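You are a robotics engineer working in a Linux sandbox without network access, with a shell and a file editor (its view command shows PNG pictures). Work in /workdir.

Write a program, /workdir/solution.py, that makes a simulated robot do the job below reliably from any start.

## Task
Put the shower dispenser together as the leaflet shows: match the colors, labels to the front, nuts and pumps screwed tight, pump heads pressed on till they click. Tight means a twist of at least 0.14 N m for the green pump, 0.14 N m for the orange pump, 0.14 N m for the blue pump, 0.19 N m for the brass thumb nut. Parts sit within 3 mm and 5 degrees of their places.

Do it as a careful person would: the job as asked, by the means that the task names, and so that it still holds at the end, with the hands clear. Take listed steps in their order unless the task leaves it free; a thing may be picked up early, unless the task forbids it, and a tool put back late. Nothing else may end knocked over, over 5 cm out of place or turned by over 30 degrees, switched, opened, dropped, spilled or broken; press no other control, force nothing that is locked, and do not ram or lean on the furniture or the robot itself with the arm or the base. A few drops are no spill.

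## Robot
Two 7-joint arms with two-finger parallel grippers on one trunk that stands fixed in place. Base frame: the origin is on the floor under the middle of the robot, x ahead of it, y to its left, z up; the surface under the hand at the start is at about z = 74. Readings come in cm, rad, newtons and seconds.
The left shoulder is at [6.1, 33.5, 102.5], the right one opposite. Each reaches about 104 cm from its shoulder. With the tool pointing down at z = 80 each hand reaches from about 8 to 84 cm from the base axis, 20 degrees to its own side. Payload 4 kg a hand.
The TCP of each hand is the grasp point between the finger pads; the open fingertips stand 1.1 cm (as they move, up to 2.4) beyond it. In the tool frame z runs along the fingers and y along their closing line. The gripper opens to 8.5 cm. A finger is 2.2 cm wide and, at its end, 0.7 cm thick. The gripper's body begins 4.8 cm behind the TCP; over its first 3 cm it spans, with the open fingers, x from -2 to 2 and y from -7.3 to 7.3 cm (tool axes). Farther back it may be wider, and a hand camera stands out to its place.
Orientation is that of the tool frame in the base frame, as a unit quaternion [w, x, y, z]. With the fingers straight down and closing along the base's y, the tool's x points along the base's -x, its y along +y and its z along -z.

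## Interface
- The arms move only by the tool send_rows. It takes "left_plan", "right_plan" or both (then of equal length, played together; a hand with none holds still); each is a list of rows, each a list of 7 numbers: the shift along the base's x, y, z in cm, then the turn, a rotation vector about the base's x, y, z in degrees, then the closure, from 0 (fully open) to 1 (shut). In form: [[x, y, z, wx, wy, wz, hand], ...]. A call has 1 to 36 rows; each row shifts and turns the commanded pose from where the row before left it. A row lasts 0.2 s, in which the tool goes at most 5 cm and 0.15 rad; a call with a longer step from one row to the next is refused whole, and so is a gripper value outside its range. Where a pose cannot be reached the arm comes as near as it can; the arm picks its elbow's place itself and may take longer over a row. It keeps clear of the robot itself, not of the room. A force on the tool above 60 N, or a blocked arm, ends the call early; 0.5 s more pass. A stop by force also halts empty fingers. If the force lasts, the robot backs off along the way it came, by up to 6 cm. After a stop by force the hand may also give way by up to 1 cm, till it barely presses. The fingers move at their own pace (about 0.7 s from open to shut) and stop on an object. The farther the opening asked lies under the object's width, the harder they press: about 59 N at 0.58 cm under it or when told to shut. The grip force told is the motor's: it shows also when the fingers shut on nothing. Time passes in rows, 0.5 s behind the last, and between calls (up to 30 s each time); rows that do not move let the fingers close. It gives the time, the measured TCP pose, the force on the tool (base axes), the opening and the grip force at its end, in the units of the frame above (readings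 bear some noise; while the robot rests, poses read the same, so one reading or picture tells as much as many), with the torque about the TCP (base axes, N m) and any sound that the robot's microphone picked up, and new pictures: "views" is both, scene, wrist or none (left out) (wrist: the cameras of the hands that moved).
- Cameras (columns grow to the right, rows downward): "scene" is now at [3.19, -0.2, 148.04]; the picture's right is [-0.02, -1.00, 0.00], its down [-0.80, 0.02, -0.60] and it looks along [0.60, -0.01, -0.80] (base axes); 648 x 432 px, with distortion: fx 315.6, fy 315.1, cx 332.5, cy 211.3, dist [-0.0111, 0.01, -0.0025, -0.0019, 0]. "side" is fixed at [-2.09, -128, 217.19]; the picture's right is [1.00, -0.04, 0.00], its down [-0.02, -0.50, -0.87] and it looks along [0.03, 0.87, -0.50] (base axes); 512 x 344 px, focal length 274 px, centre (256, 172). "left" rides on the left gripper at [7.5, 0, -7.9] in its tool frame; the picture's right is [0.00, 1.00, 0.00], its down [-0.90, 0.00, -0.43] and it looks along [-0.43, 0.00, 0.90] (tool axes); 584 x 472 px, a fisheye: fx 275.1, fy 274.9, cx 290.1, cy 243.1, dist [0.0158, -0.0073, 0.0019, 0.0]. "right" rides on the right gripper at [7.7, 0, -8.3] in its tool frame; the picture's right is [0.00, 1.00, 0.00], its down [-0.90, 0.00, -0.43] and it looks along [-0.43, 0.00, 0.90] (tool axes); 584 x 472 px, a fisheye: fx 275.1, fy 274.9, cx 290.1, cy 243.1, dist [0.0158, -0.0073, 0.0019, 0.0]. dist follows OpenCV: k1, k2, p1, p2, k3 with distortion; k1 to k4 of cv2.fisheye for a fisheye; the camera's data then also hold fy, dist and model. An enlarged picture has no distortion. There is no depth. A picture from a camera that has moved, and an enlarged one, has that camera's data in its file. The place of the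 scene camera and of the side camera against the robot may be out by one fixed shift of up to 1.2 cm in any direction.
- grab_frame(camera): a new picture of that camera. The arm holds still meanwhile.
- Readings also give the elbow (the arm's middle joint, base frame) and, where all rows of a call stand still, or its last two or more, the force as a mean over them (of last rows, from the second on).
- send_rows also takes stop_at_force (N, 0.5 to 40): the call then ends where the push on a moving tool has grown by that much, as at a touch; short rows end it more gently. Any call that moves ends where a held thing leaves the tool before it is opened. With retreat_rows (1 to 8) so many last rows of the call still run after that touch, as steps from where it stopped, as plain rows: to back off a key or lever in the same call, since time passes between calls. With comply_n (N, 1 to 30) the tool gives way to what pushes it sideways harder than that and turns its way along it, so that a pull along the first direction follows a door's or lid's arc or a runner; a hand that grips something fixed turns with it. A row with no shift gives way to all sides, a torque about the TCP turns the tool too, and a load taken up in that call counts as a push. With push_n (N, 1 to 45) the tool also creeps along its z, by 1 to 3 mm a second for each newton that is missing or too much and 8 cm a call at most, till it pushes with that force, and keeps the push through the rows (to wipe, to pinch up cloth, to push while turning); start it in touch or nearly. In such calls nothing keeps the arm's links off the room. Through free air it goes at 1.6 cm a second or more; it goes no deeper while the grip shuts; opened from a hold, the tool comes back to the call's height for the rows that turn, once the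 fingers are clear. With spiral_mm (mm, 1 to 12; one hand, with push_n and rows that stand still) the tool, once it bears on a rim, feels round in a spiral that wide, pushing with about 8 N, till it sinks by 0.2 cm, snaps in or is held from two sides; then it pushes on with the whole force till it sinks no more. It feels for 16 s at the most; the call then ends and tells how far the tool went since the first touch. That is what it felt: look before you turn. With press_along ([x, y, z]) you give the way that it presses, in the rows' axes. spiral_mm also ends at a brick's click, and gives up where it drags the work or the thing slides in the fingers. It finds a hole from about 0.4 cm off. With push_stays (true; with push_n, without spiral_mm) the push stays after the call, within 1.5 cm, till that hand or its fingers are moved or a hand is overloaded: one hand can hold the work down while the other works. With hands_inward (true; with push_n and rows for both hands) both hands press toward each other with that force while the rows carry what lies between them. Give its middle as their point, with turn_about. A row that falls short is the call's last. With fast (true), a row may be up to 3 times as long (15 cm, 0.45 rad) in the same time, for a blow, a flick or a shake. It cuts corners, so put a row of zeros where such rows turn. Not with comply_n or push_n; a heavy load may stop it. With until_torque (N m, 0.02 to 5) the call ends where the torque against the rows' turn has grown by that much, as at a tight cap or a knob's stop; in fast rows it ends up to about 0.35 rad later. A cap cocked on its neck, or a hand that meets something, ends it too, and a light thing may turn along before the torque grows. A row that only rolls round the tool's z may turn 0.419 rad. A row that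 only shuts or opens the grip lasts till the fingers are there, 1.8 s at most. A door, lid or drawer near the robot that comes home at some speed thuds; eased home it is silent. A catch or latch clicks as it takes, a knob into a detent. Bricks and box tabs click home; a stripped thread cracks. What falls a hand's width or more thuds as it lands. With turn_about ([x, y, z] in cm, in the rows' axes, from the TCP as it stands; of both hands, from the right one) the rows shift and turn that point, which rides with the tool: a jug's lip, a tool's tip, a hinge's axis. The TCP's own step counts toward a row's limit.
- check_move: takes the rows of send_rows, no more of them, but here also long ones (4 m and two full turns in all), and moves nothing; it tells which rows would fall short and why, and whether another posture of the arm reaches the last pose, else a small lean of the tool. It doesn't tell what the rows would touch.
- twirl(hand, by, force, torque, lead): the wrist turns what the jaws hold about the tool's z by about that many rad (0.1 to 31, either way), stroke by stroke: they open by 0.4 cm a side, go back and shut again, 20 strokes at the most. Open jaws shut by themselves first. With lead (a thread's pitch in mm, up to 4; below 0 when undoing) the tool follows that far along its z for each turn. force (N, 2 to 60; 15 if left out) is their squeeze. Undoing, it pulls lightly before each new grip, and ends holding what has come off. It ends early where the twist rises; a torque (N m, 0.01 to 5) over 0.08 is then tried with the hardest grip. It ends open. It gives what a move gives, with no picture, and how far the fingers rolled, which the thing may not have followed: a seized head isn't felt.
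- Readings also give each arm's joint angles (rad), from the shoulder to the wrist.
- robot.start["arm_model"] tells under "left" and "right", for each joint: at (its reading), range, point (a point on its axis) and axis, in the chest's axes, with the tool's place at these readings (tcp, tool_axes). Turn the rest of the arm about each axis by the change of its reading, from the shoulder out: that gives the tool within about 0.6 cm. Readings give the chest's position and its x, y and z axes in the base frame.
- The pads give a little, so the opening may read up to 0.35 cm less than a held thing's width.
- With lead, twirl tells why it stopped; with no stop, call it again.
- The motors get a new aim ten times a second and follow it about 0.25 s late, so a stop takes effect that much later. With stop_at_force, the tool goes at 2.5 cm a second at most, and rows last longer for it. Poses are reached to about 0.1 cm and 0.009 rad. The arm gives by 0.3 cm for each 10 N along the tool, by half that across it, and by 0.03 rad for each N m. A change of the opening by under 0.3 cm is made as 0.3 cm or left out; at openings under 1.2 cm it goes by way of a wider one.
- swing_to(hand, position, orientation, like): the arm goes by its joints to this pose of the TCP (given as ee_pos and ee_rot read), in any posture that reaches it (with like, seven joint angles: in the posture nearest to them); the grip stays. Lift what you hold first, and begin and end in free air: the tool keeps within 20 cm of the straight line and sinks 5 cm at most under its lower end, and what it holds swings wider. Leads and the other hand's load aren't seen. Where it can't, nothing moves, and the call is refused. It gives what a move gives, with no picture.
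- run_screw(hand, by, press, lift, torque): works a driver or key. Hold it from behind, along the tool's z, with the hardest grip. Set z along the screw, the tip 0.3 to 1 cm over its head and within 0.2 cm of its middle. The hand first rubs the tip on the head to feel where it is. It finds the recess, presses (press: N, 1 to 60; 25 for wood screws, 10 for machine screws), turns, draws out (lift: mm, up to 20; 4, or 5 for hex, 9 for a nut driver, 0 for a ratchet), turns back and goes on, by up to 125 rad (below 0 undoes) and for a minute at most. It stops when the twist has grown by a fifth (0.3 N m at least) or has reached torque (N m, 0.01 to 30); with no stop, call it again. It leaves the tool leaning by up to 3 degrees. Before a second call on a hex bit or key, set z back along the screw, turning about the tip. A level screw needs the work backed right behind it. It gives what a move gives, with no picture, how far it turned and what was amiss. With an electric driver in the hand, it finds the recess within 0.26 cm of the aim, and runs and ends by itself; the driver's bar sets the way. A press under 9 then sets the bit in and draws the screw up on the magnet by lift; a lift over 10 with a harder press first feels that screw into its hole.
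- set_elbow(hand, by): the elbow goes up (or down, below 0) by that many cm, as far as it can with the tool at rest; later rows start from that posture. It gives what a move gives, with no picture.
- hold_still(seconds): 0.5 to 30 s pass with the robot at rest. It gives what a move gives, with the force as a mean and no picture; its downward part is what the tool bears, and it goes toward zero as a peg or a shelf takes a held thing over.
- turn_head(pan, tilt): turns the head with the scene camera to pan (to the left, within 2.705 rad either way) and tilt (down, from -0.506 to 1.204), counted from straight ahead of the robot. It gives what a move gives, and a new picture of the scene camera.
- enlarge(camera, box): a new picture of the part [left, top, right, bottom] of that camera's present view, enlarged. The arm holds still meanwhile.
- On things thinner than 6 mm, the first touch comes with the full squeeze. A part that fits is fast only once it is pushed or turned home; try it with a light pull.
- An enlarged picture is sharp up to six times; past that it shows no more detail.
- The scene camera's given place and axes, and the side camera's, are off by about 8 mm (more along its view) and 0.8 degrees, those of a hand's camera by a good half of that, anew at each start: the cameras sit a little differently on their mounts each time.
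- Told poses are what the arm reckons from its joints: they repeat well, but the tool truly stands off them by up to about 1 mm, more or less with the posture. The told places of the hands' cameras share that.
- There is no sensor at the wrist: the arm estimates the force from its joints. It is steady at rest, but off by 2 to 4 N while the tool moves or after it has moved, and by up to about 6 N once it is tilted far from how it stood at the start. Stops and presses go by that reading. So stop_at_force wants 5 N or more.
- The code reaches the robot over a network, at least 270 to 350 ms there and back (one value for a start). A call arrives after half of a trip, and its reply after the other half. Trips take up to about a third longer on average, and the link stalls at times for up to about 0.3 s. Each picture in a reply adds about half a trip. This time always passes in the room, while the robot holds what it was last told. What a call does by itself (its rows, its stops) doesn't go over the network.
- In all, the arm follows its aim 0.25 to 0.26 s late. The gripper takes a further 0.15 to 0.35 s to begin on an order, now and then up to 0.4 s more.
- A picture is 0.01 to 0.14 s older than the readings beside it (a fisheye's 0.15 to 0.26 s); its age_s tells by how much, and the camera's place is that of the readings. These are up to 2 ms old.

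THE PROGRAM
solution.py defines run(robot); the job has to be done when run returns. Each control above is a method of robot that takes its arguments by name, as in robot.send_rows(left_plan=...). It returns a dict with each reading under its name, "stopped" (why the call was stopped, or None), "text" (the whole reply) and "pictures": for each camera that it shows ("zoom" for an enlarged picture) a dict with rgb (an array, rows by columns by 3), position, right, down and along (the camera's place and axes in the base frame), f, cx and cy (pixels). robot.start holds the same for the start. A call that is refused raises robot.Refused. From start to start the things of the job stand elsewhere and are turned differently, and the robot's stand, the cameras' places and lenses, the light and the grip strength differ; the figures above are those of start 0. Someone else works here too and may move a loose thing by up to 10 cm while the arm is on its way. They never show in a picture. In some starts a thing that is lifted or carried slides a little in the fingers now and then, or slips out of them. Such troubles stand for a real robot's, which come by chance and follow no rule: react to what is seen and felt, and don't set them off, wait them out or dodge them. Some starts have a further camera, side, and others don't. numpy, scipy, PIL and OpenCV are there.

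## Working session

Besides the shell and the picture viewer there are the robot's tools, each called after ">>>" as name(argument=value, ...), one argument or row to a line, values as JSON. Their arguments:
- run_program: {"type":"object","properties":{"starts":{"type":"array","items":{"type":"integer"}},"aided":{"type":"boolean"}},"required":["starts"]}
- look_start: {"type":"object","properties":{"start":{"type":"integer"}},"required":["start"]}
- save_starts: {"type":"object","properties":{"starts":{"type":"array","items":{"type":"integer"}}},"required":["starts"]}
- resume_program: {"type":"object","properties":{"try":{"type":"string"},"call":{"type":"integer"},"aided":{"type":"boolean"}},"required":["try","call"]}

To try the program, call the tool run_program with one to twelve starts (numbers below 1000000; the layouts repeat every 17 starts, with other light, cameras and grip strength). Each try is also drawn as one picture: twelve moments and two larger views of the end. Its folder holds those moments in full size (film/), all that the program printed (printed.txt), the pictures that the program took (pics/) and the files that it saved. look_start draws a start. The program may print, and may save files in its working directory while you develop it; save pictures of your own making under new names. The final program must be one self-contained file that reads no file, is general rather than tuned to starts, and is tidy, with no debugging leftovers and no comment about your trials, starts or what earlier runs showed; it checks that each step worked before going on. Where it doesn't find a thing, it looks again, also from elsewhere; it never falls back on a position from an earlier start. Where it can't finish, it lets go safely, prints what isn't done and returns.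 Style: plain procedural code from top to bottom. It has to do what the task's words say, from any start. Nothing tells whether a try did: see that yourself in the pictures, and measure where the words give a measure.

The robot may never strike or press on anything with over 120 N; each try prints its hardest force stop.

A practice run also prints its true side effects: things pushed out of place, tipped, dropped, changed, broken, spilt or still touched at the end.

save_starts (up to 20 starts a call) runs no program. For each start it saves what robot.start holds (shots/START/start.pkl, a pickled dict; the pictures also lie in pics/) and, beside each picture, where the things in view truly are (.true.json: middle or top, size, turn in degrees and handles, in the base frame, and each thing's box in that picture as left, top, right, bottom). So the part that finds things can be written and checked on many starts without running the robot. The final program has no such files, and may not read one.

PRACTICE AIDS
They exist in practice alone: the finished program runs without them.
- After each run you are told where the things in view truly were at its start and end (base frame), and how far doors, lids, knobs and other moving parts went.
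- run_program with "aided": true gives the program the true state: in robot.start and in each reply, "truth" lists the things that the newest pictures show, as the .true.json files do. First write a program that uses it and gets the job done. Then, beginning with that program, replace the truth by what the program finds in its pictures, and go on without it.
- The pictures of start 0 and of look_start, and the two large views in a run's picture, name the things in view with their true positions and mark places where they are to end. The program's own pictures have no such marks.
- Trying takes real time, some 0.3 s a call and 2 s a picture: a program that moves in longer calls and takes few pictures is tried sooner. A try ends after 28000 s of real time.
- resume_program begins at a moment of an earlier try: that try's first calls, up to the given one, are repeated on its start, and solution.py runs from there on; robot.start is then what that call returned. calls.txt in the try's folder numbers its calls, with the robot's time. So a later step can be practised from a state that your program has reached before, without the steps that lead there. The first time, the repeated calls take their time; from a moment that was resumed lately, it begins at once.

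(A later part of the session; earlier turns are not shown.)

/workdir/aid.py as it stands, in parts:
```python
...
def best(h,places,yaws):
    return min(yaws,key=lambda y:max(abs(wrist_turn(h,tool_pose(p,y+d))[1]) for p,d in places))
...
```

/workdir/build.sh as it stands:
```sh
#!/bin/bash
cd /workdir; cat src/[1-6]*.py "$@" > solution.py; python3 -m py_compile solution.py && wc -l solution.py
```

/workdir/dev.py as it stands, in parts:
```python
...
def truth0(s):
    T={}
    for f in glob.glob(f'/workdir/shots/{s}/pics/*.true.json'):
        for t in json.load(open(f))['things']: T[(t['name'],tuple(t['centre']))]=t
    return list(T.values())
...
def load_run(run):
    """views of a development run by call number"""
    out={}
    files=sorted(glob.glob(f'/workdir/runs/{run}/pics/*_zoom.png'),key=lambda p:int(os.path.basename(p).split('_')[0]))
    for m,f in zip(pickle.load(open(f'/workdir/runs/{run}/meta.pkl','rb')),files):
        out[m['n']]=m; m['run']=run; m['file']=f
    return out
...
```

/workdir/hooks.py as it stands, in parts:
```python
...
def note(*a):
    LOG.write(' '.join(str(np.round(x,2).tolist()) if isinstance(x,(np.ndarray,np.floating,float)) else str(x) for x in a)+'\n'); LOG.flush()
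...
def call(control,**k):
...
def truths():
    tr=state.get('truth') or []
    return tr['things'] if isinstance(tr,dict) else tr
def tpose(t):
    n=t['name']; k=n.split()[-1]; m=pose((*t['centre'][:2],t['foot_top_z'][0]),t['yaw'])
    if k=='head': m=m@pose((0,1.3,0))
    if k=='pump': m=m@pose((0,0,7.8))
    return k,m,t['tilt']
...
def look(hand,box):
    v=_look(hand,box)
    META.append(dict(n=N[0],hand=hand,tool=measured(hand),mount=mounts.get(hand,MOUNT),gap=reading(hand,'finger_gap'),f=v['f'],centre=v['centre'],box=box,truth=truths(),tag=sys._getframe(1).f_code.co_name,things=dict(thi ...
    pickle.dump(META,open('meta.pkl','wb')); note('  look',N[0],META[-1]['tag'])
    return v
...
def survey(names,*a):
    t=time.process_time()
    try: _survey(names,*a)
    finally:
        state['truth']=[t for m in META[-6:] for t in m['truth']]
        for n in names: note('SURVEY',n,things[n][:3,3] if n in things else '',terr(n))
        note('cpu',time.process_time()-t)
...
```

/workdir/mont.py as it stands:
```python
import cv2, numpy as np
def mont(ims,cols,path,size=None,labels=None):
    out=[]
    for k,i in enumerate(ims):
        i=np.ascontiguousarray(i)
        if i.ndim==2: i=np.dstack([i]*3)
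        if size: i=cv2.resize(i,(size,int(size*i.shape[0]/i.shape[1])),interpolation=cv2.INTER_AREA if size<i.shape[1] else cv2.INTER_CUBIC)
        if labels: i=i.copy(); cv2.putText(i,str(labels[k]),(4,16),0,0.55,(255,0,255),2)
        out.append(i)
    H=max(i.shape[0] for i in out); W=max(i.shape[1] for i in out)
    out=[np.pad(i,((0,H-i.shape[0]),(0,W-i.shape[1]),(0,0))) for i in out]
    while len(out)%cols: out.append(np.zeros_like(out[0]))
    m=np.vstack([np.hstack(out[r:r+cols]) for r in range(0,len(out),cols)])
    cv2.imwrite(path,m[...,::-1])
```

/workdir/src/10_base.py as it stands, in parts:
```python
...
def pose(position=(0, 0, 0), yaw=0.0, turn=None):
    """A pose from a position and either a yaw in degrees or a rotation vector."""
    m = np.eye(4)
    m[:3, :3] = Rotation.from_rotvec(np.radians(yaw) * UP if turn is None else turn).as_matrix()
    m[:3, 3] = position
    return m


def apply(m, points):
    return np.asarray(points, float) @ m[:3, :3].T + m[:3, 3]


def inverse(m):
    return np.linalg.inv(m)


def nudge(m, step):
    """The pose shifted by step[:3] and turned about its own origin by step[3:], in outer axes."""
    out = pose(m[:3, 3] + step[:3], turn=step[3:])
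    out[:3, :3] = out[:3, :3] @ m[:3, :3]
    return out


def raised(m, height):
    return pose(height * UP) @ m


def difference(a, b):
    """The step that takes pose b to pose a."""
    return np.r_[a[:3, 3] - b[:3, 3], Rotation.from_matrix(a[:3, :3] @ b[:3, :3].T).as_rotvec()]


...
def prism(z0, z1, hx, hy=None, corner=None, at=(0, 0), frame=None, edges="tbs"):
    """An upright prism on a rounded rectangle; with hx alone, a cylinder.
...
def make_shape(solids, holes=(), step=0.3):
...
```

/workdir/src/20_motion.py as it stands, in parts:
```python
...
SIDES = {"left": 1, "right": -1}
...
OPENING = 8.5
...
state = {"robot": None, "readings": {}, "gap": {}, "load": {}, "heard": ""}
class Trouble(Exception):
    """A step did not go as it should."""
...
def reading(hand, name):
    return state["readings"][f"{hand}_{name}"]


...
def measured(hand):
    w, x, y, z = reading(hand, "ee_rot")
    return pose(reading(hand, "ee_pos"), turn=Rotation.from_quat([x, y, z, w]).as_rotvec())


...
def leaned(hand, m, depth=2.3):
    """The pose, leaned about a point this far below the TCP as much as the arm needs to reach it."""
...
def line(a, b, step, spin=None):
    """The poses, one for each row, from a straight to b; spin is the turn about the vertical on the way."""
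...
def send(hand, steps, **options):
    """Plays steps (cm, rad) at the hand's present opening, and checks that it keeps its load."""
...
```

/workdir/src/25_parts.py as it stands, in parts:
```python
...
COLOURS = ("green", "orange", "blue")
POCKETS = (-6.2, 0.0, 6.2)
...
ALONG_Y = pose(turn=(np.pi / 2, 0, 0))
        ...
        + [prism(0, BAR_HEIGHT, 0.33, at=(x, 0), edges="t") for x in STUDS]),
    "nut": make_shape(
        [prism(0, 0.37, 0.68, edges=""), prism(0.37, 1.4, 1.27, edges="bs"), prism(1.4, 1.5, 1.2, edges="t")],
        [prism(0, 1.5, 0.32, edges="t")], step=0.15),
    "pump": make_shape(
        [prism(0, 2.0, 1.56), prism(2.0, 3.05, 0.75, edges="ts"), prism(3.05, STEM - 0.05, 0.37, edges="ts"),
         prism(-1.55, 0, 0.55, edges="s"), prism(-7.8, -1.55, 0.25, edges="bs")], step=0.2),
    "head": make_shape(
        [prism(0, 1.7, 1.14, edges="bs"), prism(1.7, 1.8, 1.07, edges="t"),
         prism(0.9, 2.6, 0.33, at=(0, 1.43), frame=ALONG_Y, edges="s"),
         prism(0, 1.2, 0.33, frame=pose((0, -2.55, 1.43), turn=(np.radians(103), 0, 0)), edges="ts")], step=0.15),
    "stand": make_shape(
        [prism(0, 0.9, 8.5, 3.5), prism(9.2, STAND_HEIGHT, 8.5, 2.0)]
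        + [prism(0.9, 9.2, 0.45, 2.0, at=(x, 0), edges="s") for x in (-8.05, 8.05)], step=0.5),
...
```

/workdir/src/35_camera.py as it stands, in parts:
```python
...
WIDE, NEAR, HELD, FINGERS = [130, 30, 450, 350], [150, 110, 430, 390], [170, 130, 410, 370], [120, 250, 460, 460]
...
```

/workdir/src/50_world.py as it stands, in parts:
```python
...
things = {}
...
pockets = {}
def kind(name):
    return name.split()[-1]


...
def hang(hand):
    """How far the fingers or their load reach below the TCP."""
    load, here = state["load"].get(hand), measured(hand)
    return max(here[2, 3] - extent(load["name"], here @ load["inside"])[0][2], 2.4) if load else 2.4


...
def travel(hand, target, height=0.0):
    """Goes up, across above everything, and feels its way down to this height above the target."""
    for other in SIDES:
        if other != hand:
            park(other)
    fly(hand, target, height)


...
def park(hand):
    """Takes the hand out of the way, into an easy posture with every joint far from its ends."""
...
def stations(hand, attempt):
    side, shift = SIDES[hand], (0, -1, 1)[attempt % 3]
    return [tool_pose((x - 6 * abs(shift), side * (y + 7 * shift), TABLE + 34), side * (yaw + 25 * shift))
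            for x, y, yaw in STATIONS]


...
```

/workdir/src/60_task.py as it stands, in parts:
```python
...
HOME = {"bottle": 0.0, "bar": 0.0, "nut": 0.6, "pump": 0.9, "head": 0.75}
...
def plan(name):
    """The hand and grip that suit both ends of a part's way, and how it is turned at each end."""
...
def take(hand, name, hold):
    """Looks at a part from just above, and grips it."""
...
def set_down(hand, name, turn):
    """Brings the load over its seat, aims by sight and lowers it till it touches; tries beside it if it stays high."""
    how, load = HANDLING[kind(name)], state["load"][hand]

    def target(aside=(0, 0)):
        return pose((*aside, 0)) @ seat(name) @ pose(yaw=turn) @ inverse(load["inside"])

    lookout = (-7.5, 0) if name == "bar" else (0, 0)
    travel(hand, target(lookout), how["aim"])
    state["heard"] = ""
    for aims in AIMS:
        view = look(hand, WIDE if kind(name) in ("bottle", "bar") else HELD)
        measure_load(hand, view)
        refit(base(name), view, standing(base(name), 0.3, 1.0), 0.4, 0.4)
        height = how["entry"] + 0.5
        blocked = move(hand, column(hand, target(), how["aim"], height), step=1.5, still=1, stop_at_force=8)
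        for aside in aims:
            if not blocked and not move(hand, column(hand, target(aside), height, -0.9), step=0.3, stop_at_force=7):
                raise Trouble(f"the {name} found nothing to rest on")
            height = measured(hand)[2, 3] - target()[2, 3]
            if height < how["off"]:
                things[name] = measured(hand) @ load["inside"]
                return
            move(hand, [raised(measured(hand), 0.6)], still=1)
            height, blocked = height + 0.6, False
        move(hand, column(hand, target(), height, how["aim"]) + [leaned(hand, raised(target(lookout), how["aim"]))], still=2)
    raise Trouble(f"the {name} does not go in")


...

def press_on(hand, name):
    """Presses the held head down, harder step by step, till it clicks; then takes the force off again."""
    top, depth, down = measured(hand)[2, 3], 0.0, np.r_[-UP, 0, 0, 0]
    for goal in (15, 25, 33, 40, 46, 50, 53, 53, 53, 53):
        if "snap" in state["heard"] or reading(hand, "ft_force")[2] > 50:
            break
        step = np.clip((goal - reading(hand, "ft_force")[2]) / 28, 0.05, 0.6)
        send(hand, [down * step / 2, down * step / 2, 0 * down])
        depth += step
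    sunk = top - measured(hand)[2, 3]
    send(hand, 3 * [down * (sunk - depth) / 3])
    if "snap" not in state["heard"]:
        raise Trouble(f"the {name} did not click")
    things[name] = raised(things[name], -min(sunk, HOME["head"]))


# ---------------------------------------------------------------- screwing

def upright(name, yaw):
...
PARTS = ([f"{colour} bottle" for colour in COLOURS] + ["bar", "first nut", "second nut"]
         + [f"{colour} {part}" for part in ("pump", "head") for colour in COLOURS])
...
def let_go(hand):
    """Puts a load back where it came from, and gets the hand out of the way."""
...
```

```bash
cd /workdir; python3 - <<'EOF'
def sub(f,a,b):
    s=open(f).read(); assert a in s,(f,a); open(f,'w').write(s.replace(a,b))
s=open('src/25_parts.py').read()
a=s.index('    "nut": make_shape('); b=s.index('    "stand": make_shape(')
s=s[:a]+'''    "nut": make_shape(
        [prism(0, 0.38, 0.68, edges="b"), prism(0.38, 1.48, 1.245, edges="rbs"), prism(1.48, 1.53, 1.207, edges="t")],
        [prism(0, 1.53, 0.33)], step=0.15),
    "pump": make_shape(
        [prism(0.1, 1.78, 1.593, edges="rbs"), prism(1.78, 2.05, 1.428, edges="t"), prism(2.05, 3.0, 0.79),
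         prism(3.0, 3.96, 0.397, edges="rbs"), prism(3.96, 4.15, 0.298, edges="t"),
         prism(-1.55, 0.1, 0.55, edges="s"), prism(-7.65, -1.55, 0.256, edges="bs")], step=0.2),
    "head": make_shape(
        [prism(0.14, 1.72, 1.122, edges="rbs"), prism(1.72, 1.86, 1.045, edges="t"),
         prism(0.9, 2.65, 0.343, at=(0, 1.484), frame=ALONG_Y, edges="s"),
         prism(0, 1.1, 0.343, frame=pose((0, -2.6, 1.484), turn=(np.radians(109), 0, 0)), edges="ts")], step=0.15),
'''+s[b:]
open('src/25_parts.py','w').write(s)
sub('src/60_task.py','height, -0.9), step=0.3','height, -1.6), step=0.3')
s=open('src/60_task.py').read()
a=s.index('def press_on'); b=s.index('# ---------------------------------------------------------------- screwing')
s=s[:a]+'''def press_on(hand, name):
    """Presses the held head straight down, harder step by step, till it clicks; then takes the force off again."""
    start, sent = measured(hand), np.zeros(6)
    for goal in (12, 21, 29, 36, 42, 47, 51, 53, 53):
        drift, push = difference(measured(hand), start), reading(hand, "ft_force")[2]
        if "snap" in state["heard"] or push > 50 or drift[2] < -HOME["head"] - 0.5:
            break
        step = -0.7 * drift
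        step[2] = -np.clip((goal - push) / 16, 0.1, 0.8)
        send(hand, [step / 2, step / 2, 0 * step])
        sent += step
    send(hand, 3 * [(difference(measured(hand), start) * [0, 0, 1, 0, 0, 0] - sent) / 3])
    things[name] = measured(hand) @ state["load"][hand]["inside"]
    if "snap" not in state["heard"]:
        raise Trouble(f"the {name} did not click")


'''+s[b:]
open('src/60_task.py','w').write(s)
EOF
cat > t6.py <<'EOF'
def near_truth(name,xy):
    C=[(np.linalg.norm(np.array(t['centre'][:2])-xy),i) for i,t in enumerate(truths()) if t['name'].split()[-1]==kind(name) and (kind(name) not in('bottle','pump') or t['name'].split()[0]==name.split()[0])]
    return [truths()[i] for _,i in sorted(C)]
def drop(name,rng):
    JOB[0]=name
    hand,hold,start,end=plan(name); things[name]=things[name]@pose(yaw=start); origin=things[name][:2,3]
    take(hand,name,hold)
    here=measured(hand); level=88.1+2+hang(hand); top=raised(here,level-here[2,3]); goal=top.copy(); goal[:2,3]=things['holder'][:2,3]
    goal=nudge(top,np.r_[(goal[:3,3]-top[:3,3])*rng.uniform(0.05,0.6),0,0,0])
    rise=line(here,leaned(hand,top),4); across=line(rise[-1],leaned(hand,goal),4.4); poses=[here]+rise+across
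    k=max(len(rise)-2,len(poses)-5)
    rows=[[*map(float,s[:3]),*map(float,np.degrees(s[3:])),1.0 if i<k else 0.0] for i,s in enumerate(difference(y,x) for x,y in zip(poses,poses[1:]))]
    call('send_rows',**{hand+'_plan':rows+[[0,0,0,0,0,0,0.0]]*4}); state['load'].pop(hand); state['gap'][hand]=8.5
    things.pop(name); look(hand,WIDE)
    known=[p[:2,3] for n,p in things.items() if kind(n)==kind(name)]+GONE.get(kind(name),[])
    C=[t for t in near_truth(name,measured(hand)[:2,3]) if kind(name) in('pump','bottle') or all(np.linalg.norm(np.array(t['centre'][:2])-q)>1.8 for q in known)]
    note('DROP',name,origin,measured(hand)[:2,3],{k:v for k,v in C[0].items() if k not in('name','size')} if C else None)
    if C and C[0]['tilt']<4 and C[0]['foot_top_z'][0]<74.2 and kind(name) in('head','nut'):
        things[name]=tpose(C[0])[1]; return True
    if C: GONE.setdefault(kind(name),[]).append(np.array(C[0]['centre'][:2]))
GONE={}
def _run(robot):
    state.update(robot=robot, readings=robot.start, gap=dict.fromkeys(SIDES, OPENING)); rng=np.random.default_rng(1)
    for h in SIDES: park(h)
    survey(['leaflet','holder','stand']+PARTS,['holder']); pockets.update(dict(zip(COLOURS,POCKETS)))
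    for group in (PARTS[9:]+PARTS[4:9],PARTS[:4]):
        for name in group:
            try:
                for _ in range(2):
                    if not drop(name,rng): break
            except (Trouble,KeyError) as e:
                note('TROUBLE',e)
                for h in SIDES: let_go(h)
        JOB[0]='survey'
        for hand in SIDES:
            state['gap'][hand]=OPENING
            for st in stations(hand,0): travel(hand,st); look(hand,WIDE)
    for h in SIDES: park(h)
EOF
./build.sh hooks.py t6.py
```

```text
1296 solution.py
```

>>> run_program(
  starts=[19,20,21,22],
  aided=true,
)

```text
start 19: the program ran to its end; ended at 226 s after 80 calls; force stops 0; side effects: none; picture: runs/013_start19/film.png
truly, at the start (base frame, cm): dispenser holder middle [53.8, -4.9, 80.6], turned 163.0 degrees; green shampoo bottle middle [54.7, 15.7, 80.6], turned -89.0 degrees; orange conditioner bottle middle [62.4, 12.3, 80.6], turned 80.0 degrees; blue body wash bottle middle [67.4, 30.3, 80.6], turned 180.0 degrees; lock bar middle [43.9, 23.8, 74.4], turned -104.0 degrees; green pump middle [69.8, -38.0, 82.1], turned -74.0 degrees; pump head middle [53.9, -17.5, 74.9], turned -81.0 degrees; orange pump middle [66.9, -28.0, 82.1], turned -74.0 degrees; pump head middle [46.8, -25.0, 74.9], turned -85.0 degrees; blue pump middle [68.3, -33.0, 82.1], turned -74.0 degrees; pump head middle [43.2, -30.7, 74.9], turned -39.0 degrees; brass thumb nut middle [43.0, -15.2, 74.7], turned -99.0 degrees; brass thumb nut middle [47.1, -20.1, 74.7], turned -119.0 degrees; shower dispenser leaflet middle [80.3, 4.7, 87.3], turned -90.0 degrees; pump drying stand middle [68.3, -33.0, 79.0], turned -74.0 degrees
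truly, at the end (base frame, cm): dispenser holder middle [53.8, -4.9, 80.6], turned 163.0 degrees; green shampoo bottle middle [54.7, 15.7, 80.6], turned -89.0 degrees; orange conditioner bottle middle [62.4, 12.3, 80.6], turned 80.0 degrees; blue body wash bottle middle [67.4, 30.3, 80.6], turned 180.0 degrees; lock bar middle [43.9, 23.8, 74.4], turned -104.0 degrees; green pump middle [69.7, -38.1, 82.1], turned -80.0 degrees; pump head middle [60.2, -15.7, 74.9], turned -21.0 degrees; orange pump middle [66.9, -27.9, 82.1], turned -80.0 degrees; pump head middle [53.6, -31.4, 74.9], turned -49.0 degrees; blue pump middle [46.2, -32.4, 75.5], turned -85.0 degrees; pump head middle [38.1, -33.0, 74.9], turned 132.0 degrees; brass thumb nut middle [37.5, -17.6, 75.2], turned -168.0 degrees; brass thumb nut middle [47.5, -22.2, 75.2], turned -155.0 degrees; shower dispenser leaflet middle [80.3, 4.7, 87.3], turned -90.0 degrees; pump drying stand middle [68.3, -33.0, 79.0], turned -75.0 degrees
Traceback (most recent call last):
  File "solution.py", line 1255, in run
    try: _run(robot)
         ~~~~^^^^^^^
  File "solution.py", line 1295, in _run
    for st in stations(hand,0): travel(hand,st); look(hand,WIDE)
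                                ~~~~~~^^^^^^^^^
  File "solution.py", line 663, in travel
    fly(hand, target, height)
    ~~~^^^^^^^^^^^^^^^^^^^^^^
  File "solution.py", line 681, in fly
    raise Trouble(f"the {hand} hand cannot get to its place")
<run_path>.Trouble: the left hand cannot get to its place

start 20: the program ran to its end; ended at 237 s after 80 calls; force stops 0; side effects: sd head on the floor; picture: runs/013_start20/film.png
truly, at the start (base frame, cm): dispenser holder middle [55.5, -5.0, 80.6], turned -90.0 degrees; green shampoo bottle middle [63.8, 15.3, 80.6], turned 55.0 degrees; orange conditioner bottle middle [65.3, -1.0, 80.6], turned -66.0 degrees; blue body wash bottle middle [75.3, 29.8, 80.6], turned 135.0 degrees; lock bar middle [44.9, -2.9, 74.4], turned -94.0 degrees; green pump middle [65.4, -39.0, 82.1], turned -89.0 degrees; pump head middle [66.0, -14.0, 74.9], turned -86.0 degrees; orange pump middle [65.2, -28.6, 82.1], turned -89.0 degrees; pump head middle [46.4, -22.4, 74.9], turned -83.0 degrees; blue pump middle [65.3, -33.8, 82.1], turned -89.0 degrees; pump head middle [48.4, -39.0, 74.9], turned 95.0 degrees; brass thumb nut middle [42.8, -27.7, 74.7], turned -81.0 degrees; brass thumb nut middle [47.6, -32.2, 74.7], turned 86.0 degrees; pump drying stand middle [65.3, -33.8, 79.0], turned -89.0 degrees
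truly, at the end (base frame, cm): dispenser holder middle [55.5, -5.0, 80.6], turned -90.0 degrees; green shampoo bottle middle [63.8, 15.3, 80.6], turned 55.0 degrees; orange conditioner bottle middle [65.3, -1.0, 80.6], turned -66.0 degrees; blue body wash bottle middle [75.3, 29.8, 80.6], turned 135.0 degrees; lock bar middle [44.9, -2.9, 74.4], turned -94.0 degrees; green pump middle [65.5, -39.1, 82.1], turned -87.0 degrees; pump head middle [65.8, -11.3, 74.9], turned 84.0 degrees; orange pump middle [65.2, -28.5, 82.1], turned -98.0 degrees; pump head middle [11.6, -36.7, 0.9], turned -62.0 degrees; blue pump middle [53.5, -37.0, 75.6], turned 154.0 degrees; pump head middle [43.7, -31.2, 74.9], turned 152.0 degrees; brass thumb nut middle [42.8, -27.7, 74.7], turned -81.0 degrees; brass thumb nut middle [45.3, -24.0, 74.7], turned 168.0 degrees; shower dispenser leaflet middle [80.8, -5.3, 87.3], turned -88.0 degrees; pump drying stand middle [65.3, -33.8, 79.0], turned -89.0 degrees
Traceback (most recent call last):
  File "solution.py", line 1255, in run
    try: _run(robot)
         ~~~~^^^^^^^
  File "solution.py", line 1295, in _run
    for st in stations(hand,0): travel(hand,st); look(hand,WIDE)
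                                ~~~~~~^^^^^^^^^
  File "solution.py", line 663, in travel
    fly(hand, target, height)
    ~~~^^^^^^^^^^^^^^^^^^^^^^
  File "solution.py", line 681, in fly
    raise Trouble(f"the {hand} hand cannot get to its place")
<run_path>.Trouble: the left hand cannot get to its place

start 21: the program ran to its end; ended at 238 s after 80 calls; force stops 0; side effects: none; picture: runs/013_start21/film.png
truly, at the start (base frame, cm): dispenser holder middle [51.3, -4.6, 80.6], turned -129.0 degrees; green shampoo bottle middle [57.6, 28.3, 80.6], turned -147.0 degrees; orange conditioner bottle middle [56.4, 19.6, 80.6], turned -168.0 degrees; blue body wash bottle middle [68.7, 32.0, 80.6], turned 66.0 degrees; lock bar middle [46.7, 26.8, 74.4], turned -81.0 degrees; green pump middle [68.7, -36.4, 82.1], turned -68.0 degrees; pump head middle [55.0, -20.3, 74.9], turned -95.0 degrees; orange pump middle [64.7, -26.8, 82.1], turned -68.0 degrees; pump head middle [50.8, -28.8, 74.9], turned -86.0 degrees; blue pump middle [66.7, -31.6, 82.1], turned -68.0 degrees; pump head middle [55.9, -35.1, 74.9], turned -74.0 degrees; brass thumb nut middle [40.7, -20.0, 74.7], turned -69.0 degrees; brass thumb nut middle [46.1, -35.6, 74.7], turned 24.0 degrees; pump drying stand middle [66.7, -31.6, 79.0], turned -68.0 degrees
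truly, at the end (base frame, cm): dispenser holder middle [51.3, -4.6, 80.6], turned -129.0 degrees; green shampoo bottle middle [57.6, 28.3, 80.6], turned -147.0 degrees; orange conditioner bottle middle [56.4, 19.6, 80.6], turned -168.0 degrees; blue body wash bottle middle [68.7, 32.0, 80.6], turned 66.0 degrees; lock bar middle [46.7, 26.8, 74.4], turned -81.0 degrees; green pump middle [68.5, -36.4, 82.1], turned -60.0 degrees; pump head middle [65.6, -19.2, 74.9], turned 55.0 degrees; orange pump middle [64.8, -26.7, 82.1], turned -77.0 degrees; pump head middle [44.8, -24.9, 74.9], turned -164.0 degrees; blue pump middle [66.6, -31.5, 82.1], turned -72.0 degrees; pump head middle [58.3, -28.6, 74.9], turned 140.0 degrees; brass thumb nut middle [41.5, -25.9, 74.7], turned 89.0 degrees; brass thumb nut middle [51.0, -13.0, 75.2], turned -97.0 degrees; pump drying stand middle [66.7, -31.6, 79.0], turned -68.0 degrees; shower dispenser leaflet middle [80.8, 1.4, 87.3], turned -89.0 degrees
Traceback (most recent call last):
  File "solution.py", line 1255, in run
    try: _run(robot)
         ~~~~^^^^^^^
  File "solution.py", line 1295, in _run
    for st in stations(hand,0): travel(hand,st); look(hand,WIDE)
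                                ~~~~~~^^^^^^^^^
  File "solution.py", line 663, in travel
    fly(hand, target, height)
    ~~~^^^^^^^^^^^^^^^^^^^^^^
  File "solution.py", line 681, in fly
    raise Trouble(f"the {hand} hand cannot get to its place")
<run_path>.Trouble: the left hand cannot get to its place

start 22: the program ran to its end; ended at 405 s after 141 calls; force stops 0; side effects: sd head on the floor; sd nut on the floor; picture: runs/013_start22/film.png
truly, at the start (base frame, cm): dispenser holder middle [53.5, -4.3, 80.6], turned -134.0 degrees; green shampoo bottle middle [63.3, 27.7, 80.6], turned 129.0 degrees; orange conditioner bottle middle [56.7, 15.0, 80.6], turned 144.0 degrees; blue body wash bottle middle [54.8, 37.0, 80.6], turned 27.0 degrees; lock bar middle [42.6, 23.8, 74.4], turned 104.0 degrees; green pump middle [74.2, -36.5, 82.1], turned -84.0 degrees; pump head middle [56.9, -20.7, 74.9], turned 179.0 degrees; orange pump middle [73.1, -26.2, 82.1], turned -84.0 degrees; pump head middle [55.4, -29.5, 74.9], turned 32.0 degrees; blue pump middle [73.6, -31.3, 82.1], turned -84.0 degrees; pump head middle [46.0, -37.5, 74.9], turned -47.0 degrees; brass thumb nut middle [41.2, -21.8, 74.7], turned -70.0 degrees; brass thumb nut middle [45.8, -22.6, 74.7], turned 4.0 degrees; shower dispenser leaflet middle [79.2, 2.3, 87.3], turned -90.0 degrees; pump drying stand middle [73.6, -31.3, 79.0], turned -84.0 degrees
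truly, at the end (base frame, cm): dispenser holder middle [53.5, -4.3, 80.6], turned -134.0 degrees; green shampoo bottle middle [71.6, 31.7, 76.4], turned -82.0 degrees; orange conditioner bottle middle [62.8, 27.5, 76.4], turned 138.0 degrees; blue body wash bottle middle [45.9, 43.4, 76.4], turned 44.0 degrees; lock bar middle [42.3, 23.4, 74.4], turned 101.0 degrees; green pump middle [75.5, -38.2, 82.1], turned -95.0 degrees; pump head middle [59.0, -20.9, 74.9], turned -64.0 degrees; orange pump middle [74.3, -27.8, 82.1], turned -83.0 degrees; pump head middle [52.6, -33.0, 74.9], turned -58.0 degrees; blue pump middle [75.0, -32.7, 82.1], turned -78.0 degrees; pump head middle [53.6, -142.4, 0.9], turned 174.0 degrees; brass thumb nut middle [3.2, -116.6, 0.7], turned -26.0 degrees; brass thumb nut middle [56.7, -22.2, 74.7], turned 157.0 degrees; pump drying stand middle [74.9, -32.9, 79.0], turned -84.0 degrees
```

```bash
cd /workdir/runs; for s in 19 20 21 22; do echo == $s; grep -E "^(DROP|TROUBLE)" 013_start$s/log.txt | sed "s/, /,/g; s/'//g; s/foot_top_z//; s/centre//" | cut -c1-150; done; grep -B2 CRASH 013_start19/log.txt | sed 's/, /,/g; s/send_rows//' | cut -c1-420; grep -E "swing_to l" 013_start19/log.txt | tail -1 | cut -c100-300
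```

```text
== 19
DROP green head [44.01,-29.79] [47.28,-21.56] {: [38.1,-33.0,74.9],yaw: 132.0,tilt: 85,: [73.1,76.7]}
DROP orange head [55.24,-17.29] [54.45,-10.29] {: [60.2,-15.7,74.9],yaw: -21.0,tilt: 180,: [74.0,75.8]}
TROUBLE the blue head is not where it should be
DROP first nut [47.13,-20.18] [48.07,-18.28] {: [47.6,-22.2,75.2],yaw: -156.0,tilt: 90,: [74.0,76.5]}
DROP second nut [43.0,-15.21] [49.16,-9.39] {: [37.5,-17.6,75.2],yaw: -168.0,tilt: 90,: [73.5,77.0]}
DROP green pump [69.76,-38.1] [66.21,-30.69] {: [69.8,-38.0,82.1],yaw: -79.0,tilt: 0,: [76.2,88.1]}
DROP orange pump [66.88,-28.12] [63.06,-21.33] {: [66.9,-27.9,82.1],yaw: -80.0,tilt: 0,: [76.2,88.1]}
DROP blue pump [68.3,-33.13] [60.5,-18.18] {: [46.2,-32.4,75.5],yaw: -85.0,tilt: 90,: [73.6,77.5]}
== 20
DROP green head [47.63,-22.27] [50.27,-16.59] {: [48.0,-20.5,74.9],yaw: -134.0,tilt: 85,: [73.1,76.7]}
DROP orange head [47.13,-39.18] [52.01,-19.61] {: [43.7,-31.2,74.9],yaw: 152.0,tilt: 180,: [74.0,75.8]}
DROP blue head [67.24,-13.94] [65.84,-12.82] {: [65.8,-11.3,74.9],yaw: 84.0,tilt: 85,: [73.1,76.7]}
TROUBLE the right hand met something beside the first nut
DROP second nut [47.59,-32.31] [52.11,-16.66] {: [45.3,-24.0,74.7],yaw: 168.0,tilt: 180,: [74.0,75.5]}
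DROP green pump [65.32,-39.04] [63.24,-31.01] {: [65.5,-39.1,82.1],yaw: -87.0,tilt: 0,: [76.2,88.1]}
DROP orange pump [65.15,-28.69] [62.43,-22.05] {: [65.2,-28.5,82.1],yaw: -98.0,tilt: 0,: [76.2,88.1]}
DROP blue pump [65.23,-33.9] [59.92,-18.74] {: [53.5,-37.0,75.6],yaw: 154.0,tilt: 90,: [73.8,77.4]}
== 21
DROP green head [56.33,-20.36] [54.61,-15.1] {: [65.6,-19.2,74.9],yaw: 55.0,tilt: 85,: [73.1,76.7]}
DROP orange head [52.16,-28.65] [51.67,-14.88] {: [44.0,-24.9,74.9],yaw: -163.0,tilt: 85,: [73.1,76.7]}
DROP blue head [57.21,-34.67] [56.41,-30.86] {: [58.3,-28.6,74.9],yaw: 140.0,tilt: 85,: [73.1,76.7]}
DROP first nut [46.18,-35.58] [49.12,-17.86] {: [51.0,-13.0,75.2],yaw: -97.0,tilt: 90,: [73.6,76.9]}
DROP second nut [40.8,-19.99] [43.15,-16.54] {: [41.5,-25.9,74.7],yaw: 89.0,tilt: 180,: [74.0,75.5]}
DROP green pump [68.68,-36.38] [63.67,-26.94] {: [68.5,-36.4,82.1],yaw: -60.0,tilt: 0,: [76.2,88.1]}
DROP orange pump [64.72,-26.76] [57.9,-15.38] {: [64.8,-26.7,82.1],yaw: -77.0,tilt: 0,: [76.2,88.1]}
DROP blue pump [66.7,-31.56] [61.74,-23.3] {: [66.6,-31.5,82.1],yaw: -72.0,tilt: 0,: [76.2,88.1]}
== 22
DROP green head [46.86,-36.65] [49.05,-25.92] {: [58.8,-117.4,2.5],yaw: 59.0,tilt: 70,: [0.2,4.8]}
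DROP orange head [56.94,-22.06] [55.05,-11.94] {: [58.5,-21.0,74.9],yaw: -72.0,tilt: 85,: [73.1,76.7]}
DROP blue head [54.74,-28.47] [54.6,-25.35] {: [52.6,-33.0,74.9],yaw: -58.0,tilt: 85,: [73.1,76.7]}
DROP first nut [41.21,-21.85] [48.18,-11.86] {: [-0.2,-112.5,1.2],yaw: -52.0,tilt: 163,: [0.0,2.4]}
DROP second nut [45.85,-22.69] [47.49,-18.59] {: [56.7,-22.2,74.7],yaw: 157.0,tilt: 180,: [74.0,75.5]}
TROUBLE stopped in row 1 (left hand): the held thing left the tool; the commanded pose is now the measured one
TROUBLE the orange pump is not where it should be
TROUBLE the blue pump is not where it should be
DROP green bottle [63.29,27.68] [60.47,18.57] {: [71.5,31.6,76.4],yaw: -86.0,tilt: 90,: [74.0,78.8]}
DROP orange bottle [56.7,15.01] [55.11,5.18] {: [62.8,27.5,76.4],yaw: 138.0,tilt: 90,: [74.0,78.8]}
DROP blue bottle [54.75,36.99] [54.41,25.59] {: [41.8,39.1,76.9],yaw: 47.0,tilt: 90,: [74.0,79.8]}
DROP bar [42.57,23.8] [46.34,13.84] {: [42.3,23.4,74.4],yaw: 101.0,tilt: 0,: [74.0,74.9]}
  79  l {'n': 36,'sum': [-1.46,41.01,7.35,-1.04,-13.07,-251.32]} t 225.2 real 9 p [60.15,-7.6,102.23] yaw -140.8 lean 27.3 F [0.3,1.6,-0.5] Tz 0.03 gap 8.53 0.0 j [0.43,1.17,0.04,0.04,-0.55,1.96,-1.3] SHORT out of reach,approached as far as the arm can: row 11 (row 11: joint 4 at its end (1 is at the shoulder); short by 1.2 cm and 0.122 rad) right_ee_pos  
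  80  l {'n': 3,'sum': [-0.04,1.17,0.21,-0.73,0.7,-7.18]} t 226.3 real 3 p [60.01,-7.47,102.27] yaw -141.8 lean 27.4 F [-0.4,1.1,-0.1] Tz -0.05 gap 8.53 0.1 j [0.43,1.18,0.04,0.03,-0.55,1.96,-1.29] SHORT out of reach,approached as far as the arm can: row 1 (row 1: joint 4 at its end (1 is at the shoulder); short by 1.0 cm and 0.105 rad) right_ee_pos:   
CRASH Traceback (most recent call last):
1.4, 0, 1.34, 0]} t 43.5 real 9 p [52.03, 36.02, 108.03] yaw -179.9 lean 0.0 F [1.2, 3.0, -2.3] Tz 0.01 gap 8.53 0.1 j [-0.06, 0.36, 0.02, 1.3, -0.01, 1.48, 0.07]   
```

```bash
cd /workdir; python3 - <<'EOF'
exec(open('/workdir/dev.py').read())
ims=[];lab=[]
for s in (19,20,21,22):
    R=load_run(f'013_start{s}'); best={}
    for n,m in R.items():
        for t in m['truth']:
            if t['tilt']>20 and t['centre'][2]>70:
                v=None; cam=m['tool']@m['mount']; q=apply(inverse(cam),t['centre']); u=q[:2]/q[2]*m['f']+m['centre']; r=(4 if 'head' in t['name'] else 2.5 if 'nut' in t['name'] else 8)*m['f']/q[2]
                if q[2]>0 and r*.6<u[0]<584-r*.6 and r*.6<u[1]<(430 if m['box']==WIDE else 380)-r*.6:
                    key=(t['name'],tuple(np.round(np.array(t['centre'][:2])/3)),t['tilt']//20)
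                    if key not in best or r>best[key][0]: best[key]=(r,u,m,t)
    for key,(r,u,m,t) in best.items():
        im=cv2.imread(m['file'])[...,::-1]; z=105/r
        ims.append(cv2.warpAffine(im,np.array([[z,0,105-u[0]*z],[0,z,105-u[1]*z]]),(210,210),flags=cv2.INTER_CUBIC)); lab.append(f"{s}/{m['n']} {t['tilt']}")
print(len(ims)); mont(ims[:30],6,'pics/a1.png',labels=lab)
print([(t['name'],t['size']) for t in truth0(0)])
EOF
```

```text
19
[('dispenser holder', [25.6, 7.2, 13.2]), ('green shampoo bottle', [4.8, 4.8, 13.2]), ('orange conditioner bottle', [4.8, 4.8, 13.2]), ('blue body wash bottle', [4.8, 4.8, 13.2]), ('lock bar', [25.6, 4.4, 0.9]), ('green pump', [3.2, 3.2, 11.9]), ('pump head', [2.4, 5.0, 1.8]), ('orange pump', [3.2, 3.2, 11.9]), ('pump head', [2.4, 5.0, 1.8]), ('blue pump', [3.2, 3.2, 11.9]), ('pump head', [2.4, 5.0, 1.8]), ('brass thumb nut', [2.6, 2.5, 1.5]), ('brass thumb nut', [2.6, 2.5, 1.5]), ('shower dispenser leaflet', [42.0, 19.3, 26.5]), ('pump drying stand', [17.0, 7.0, 10.0])]
```

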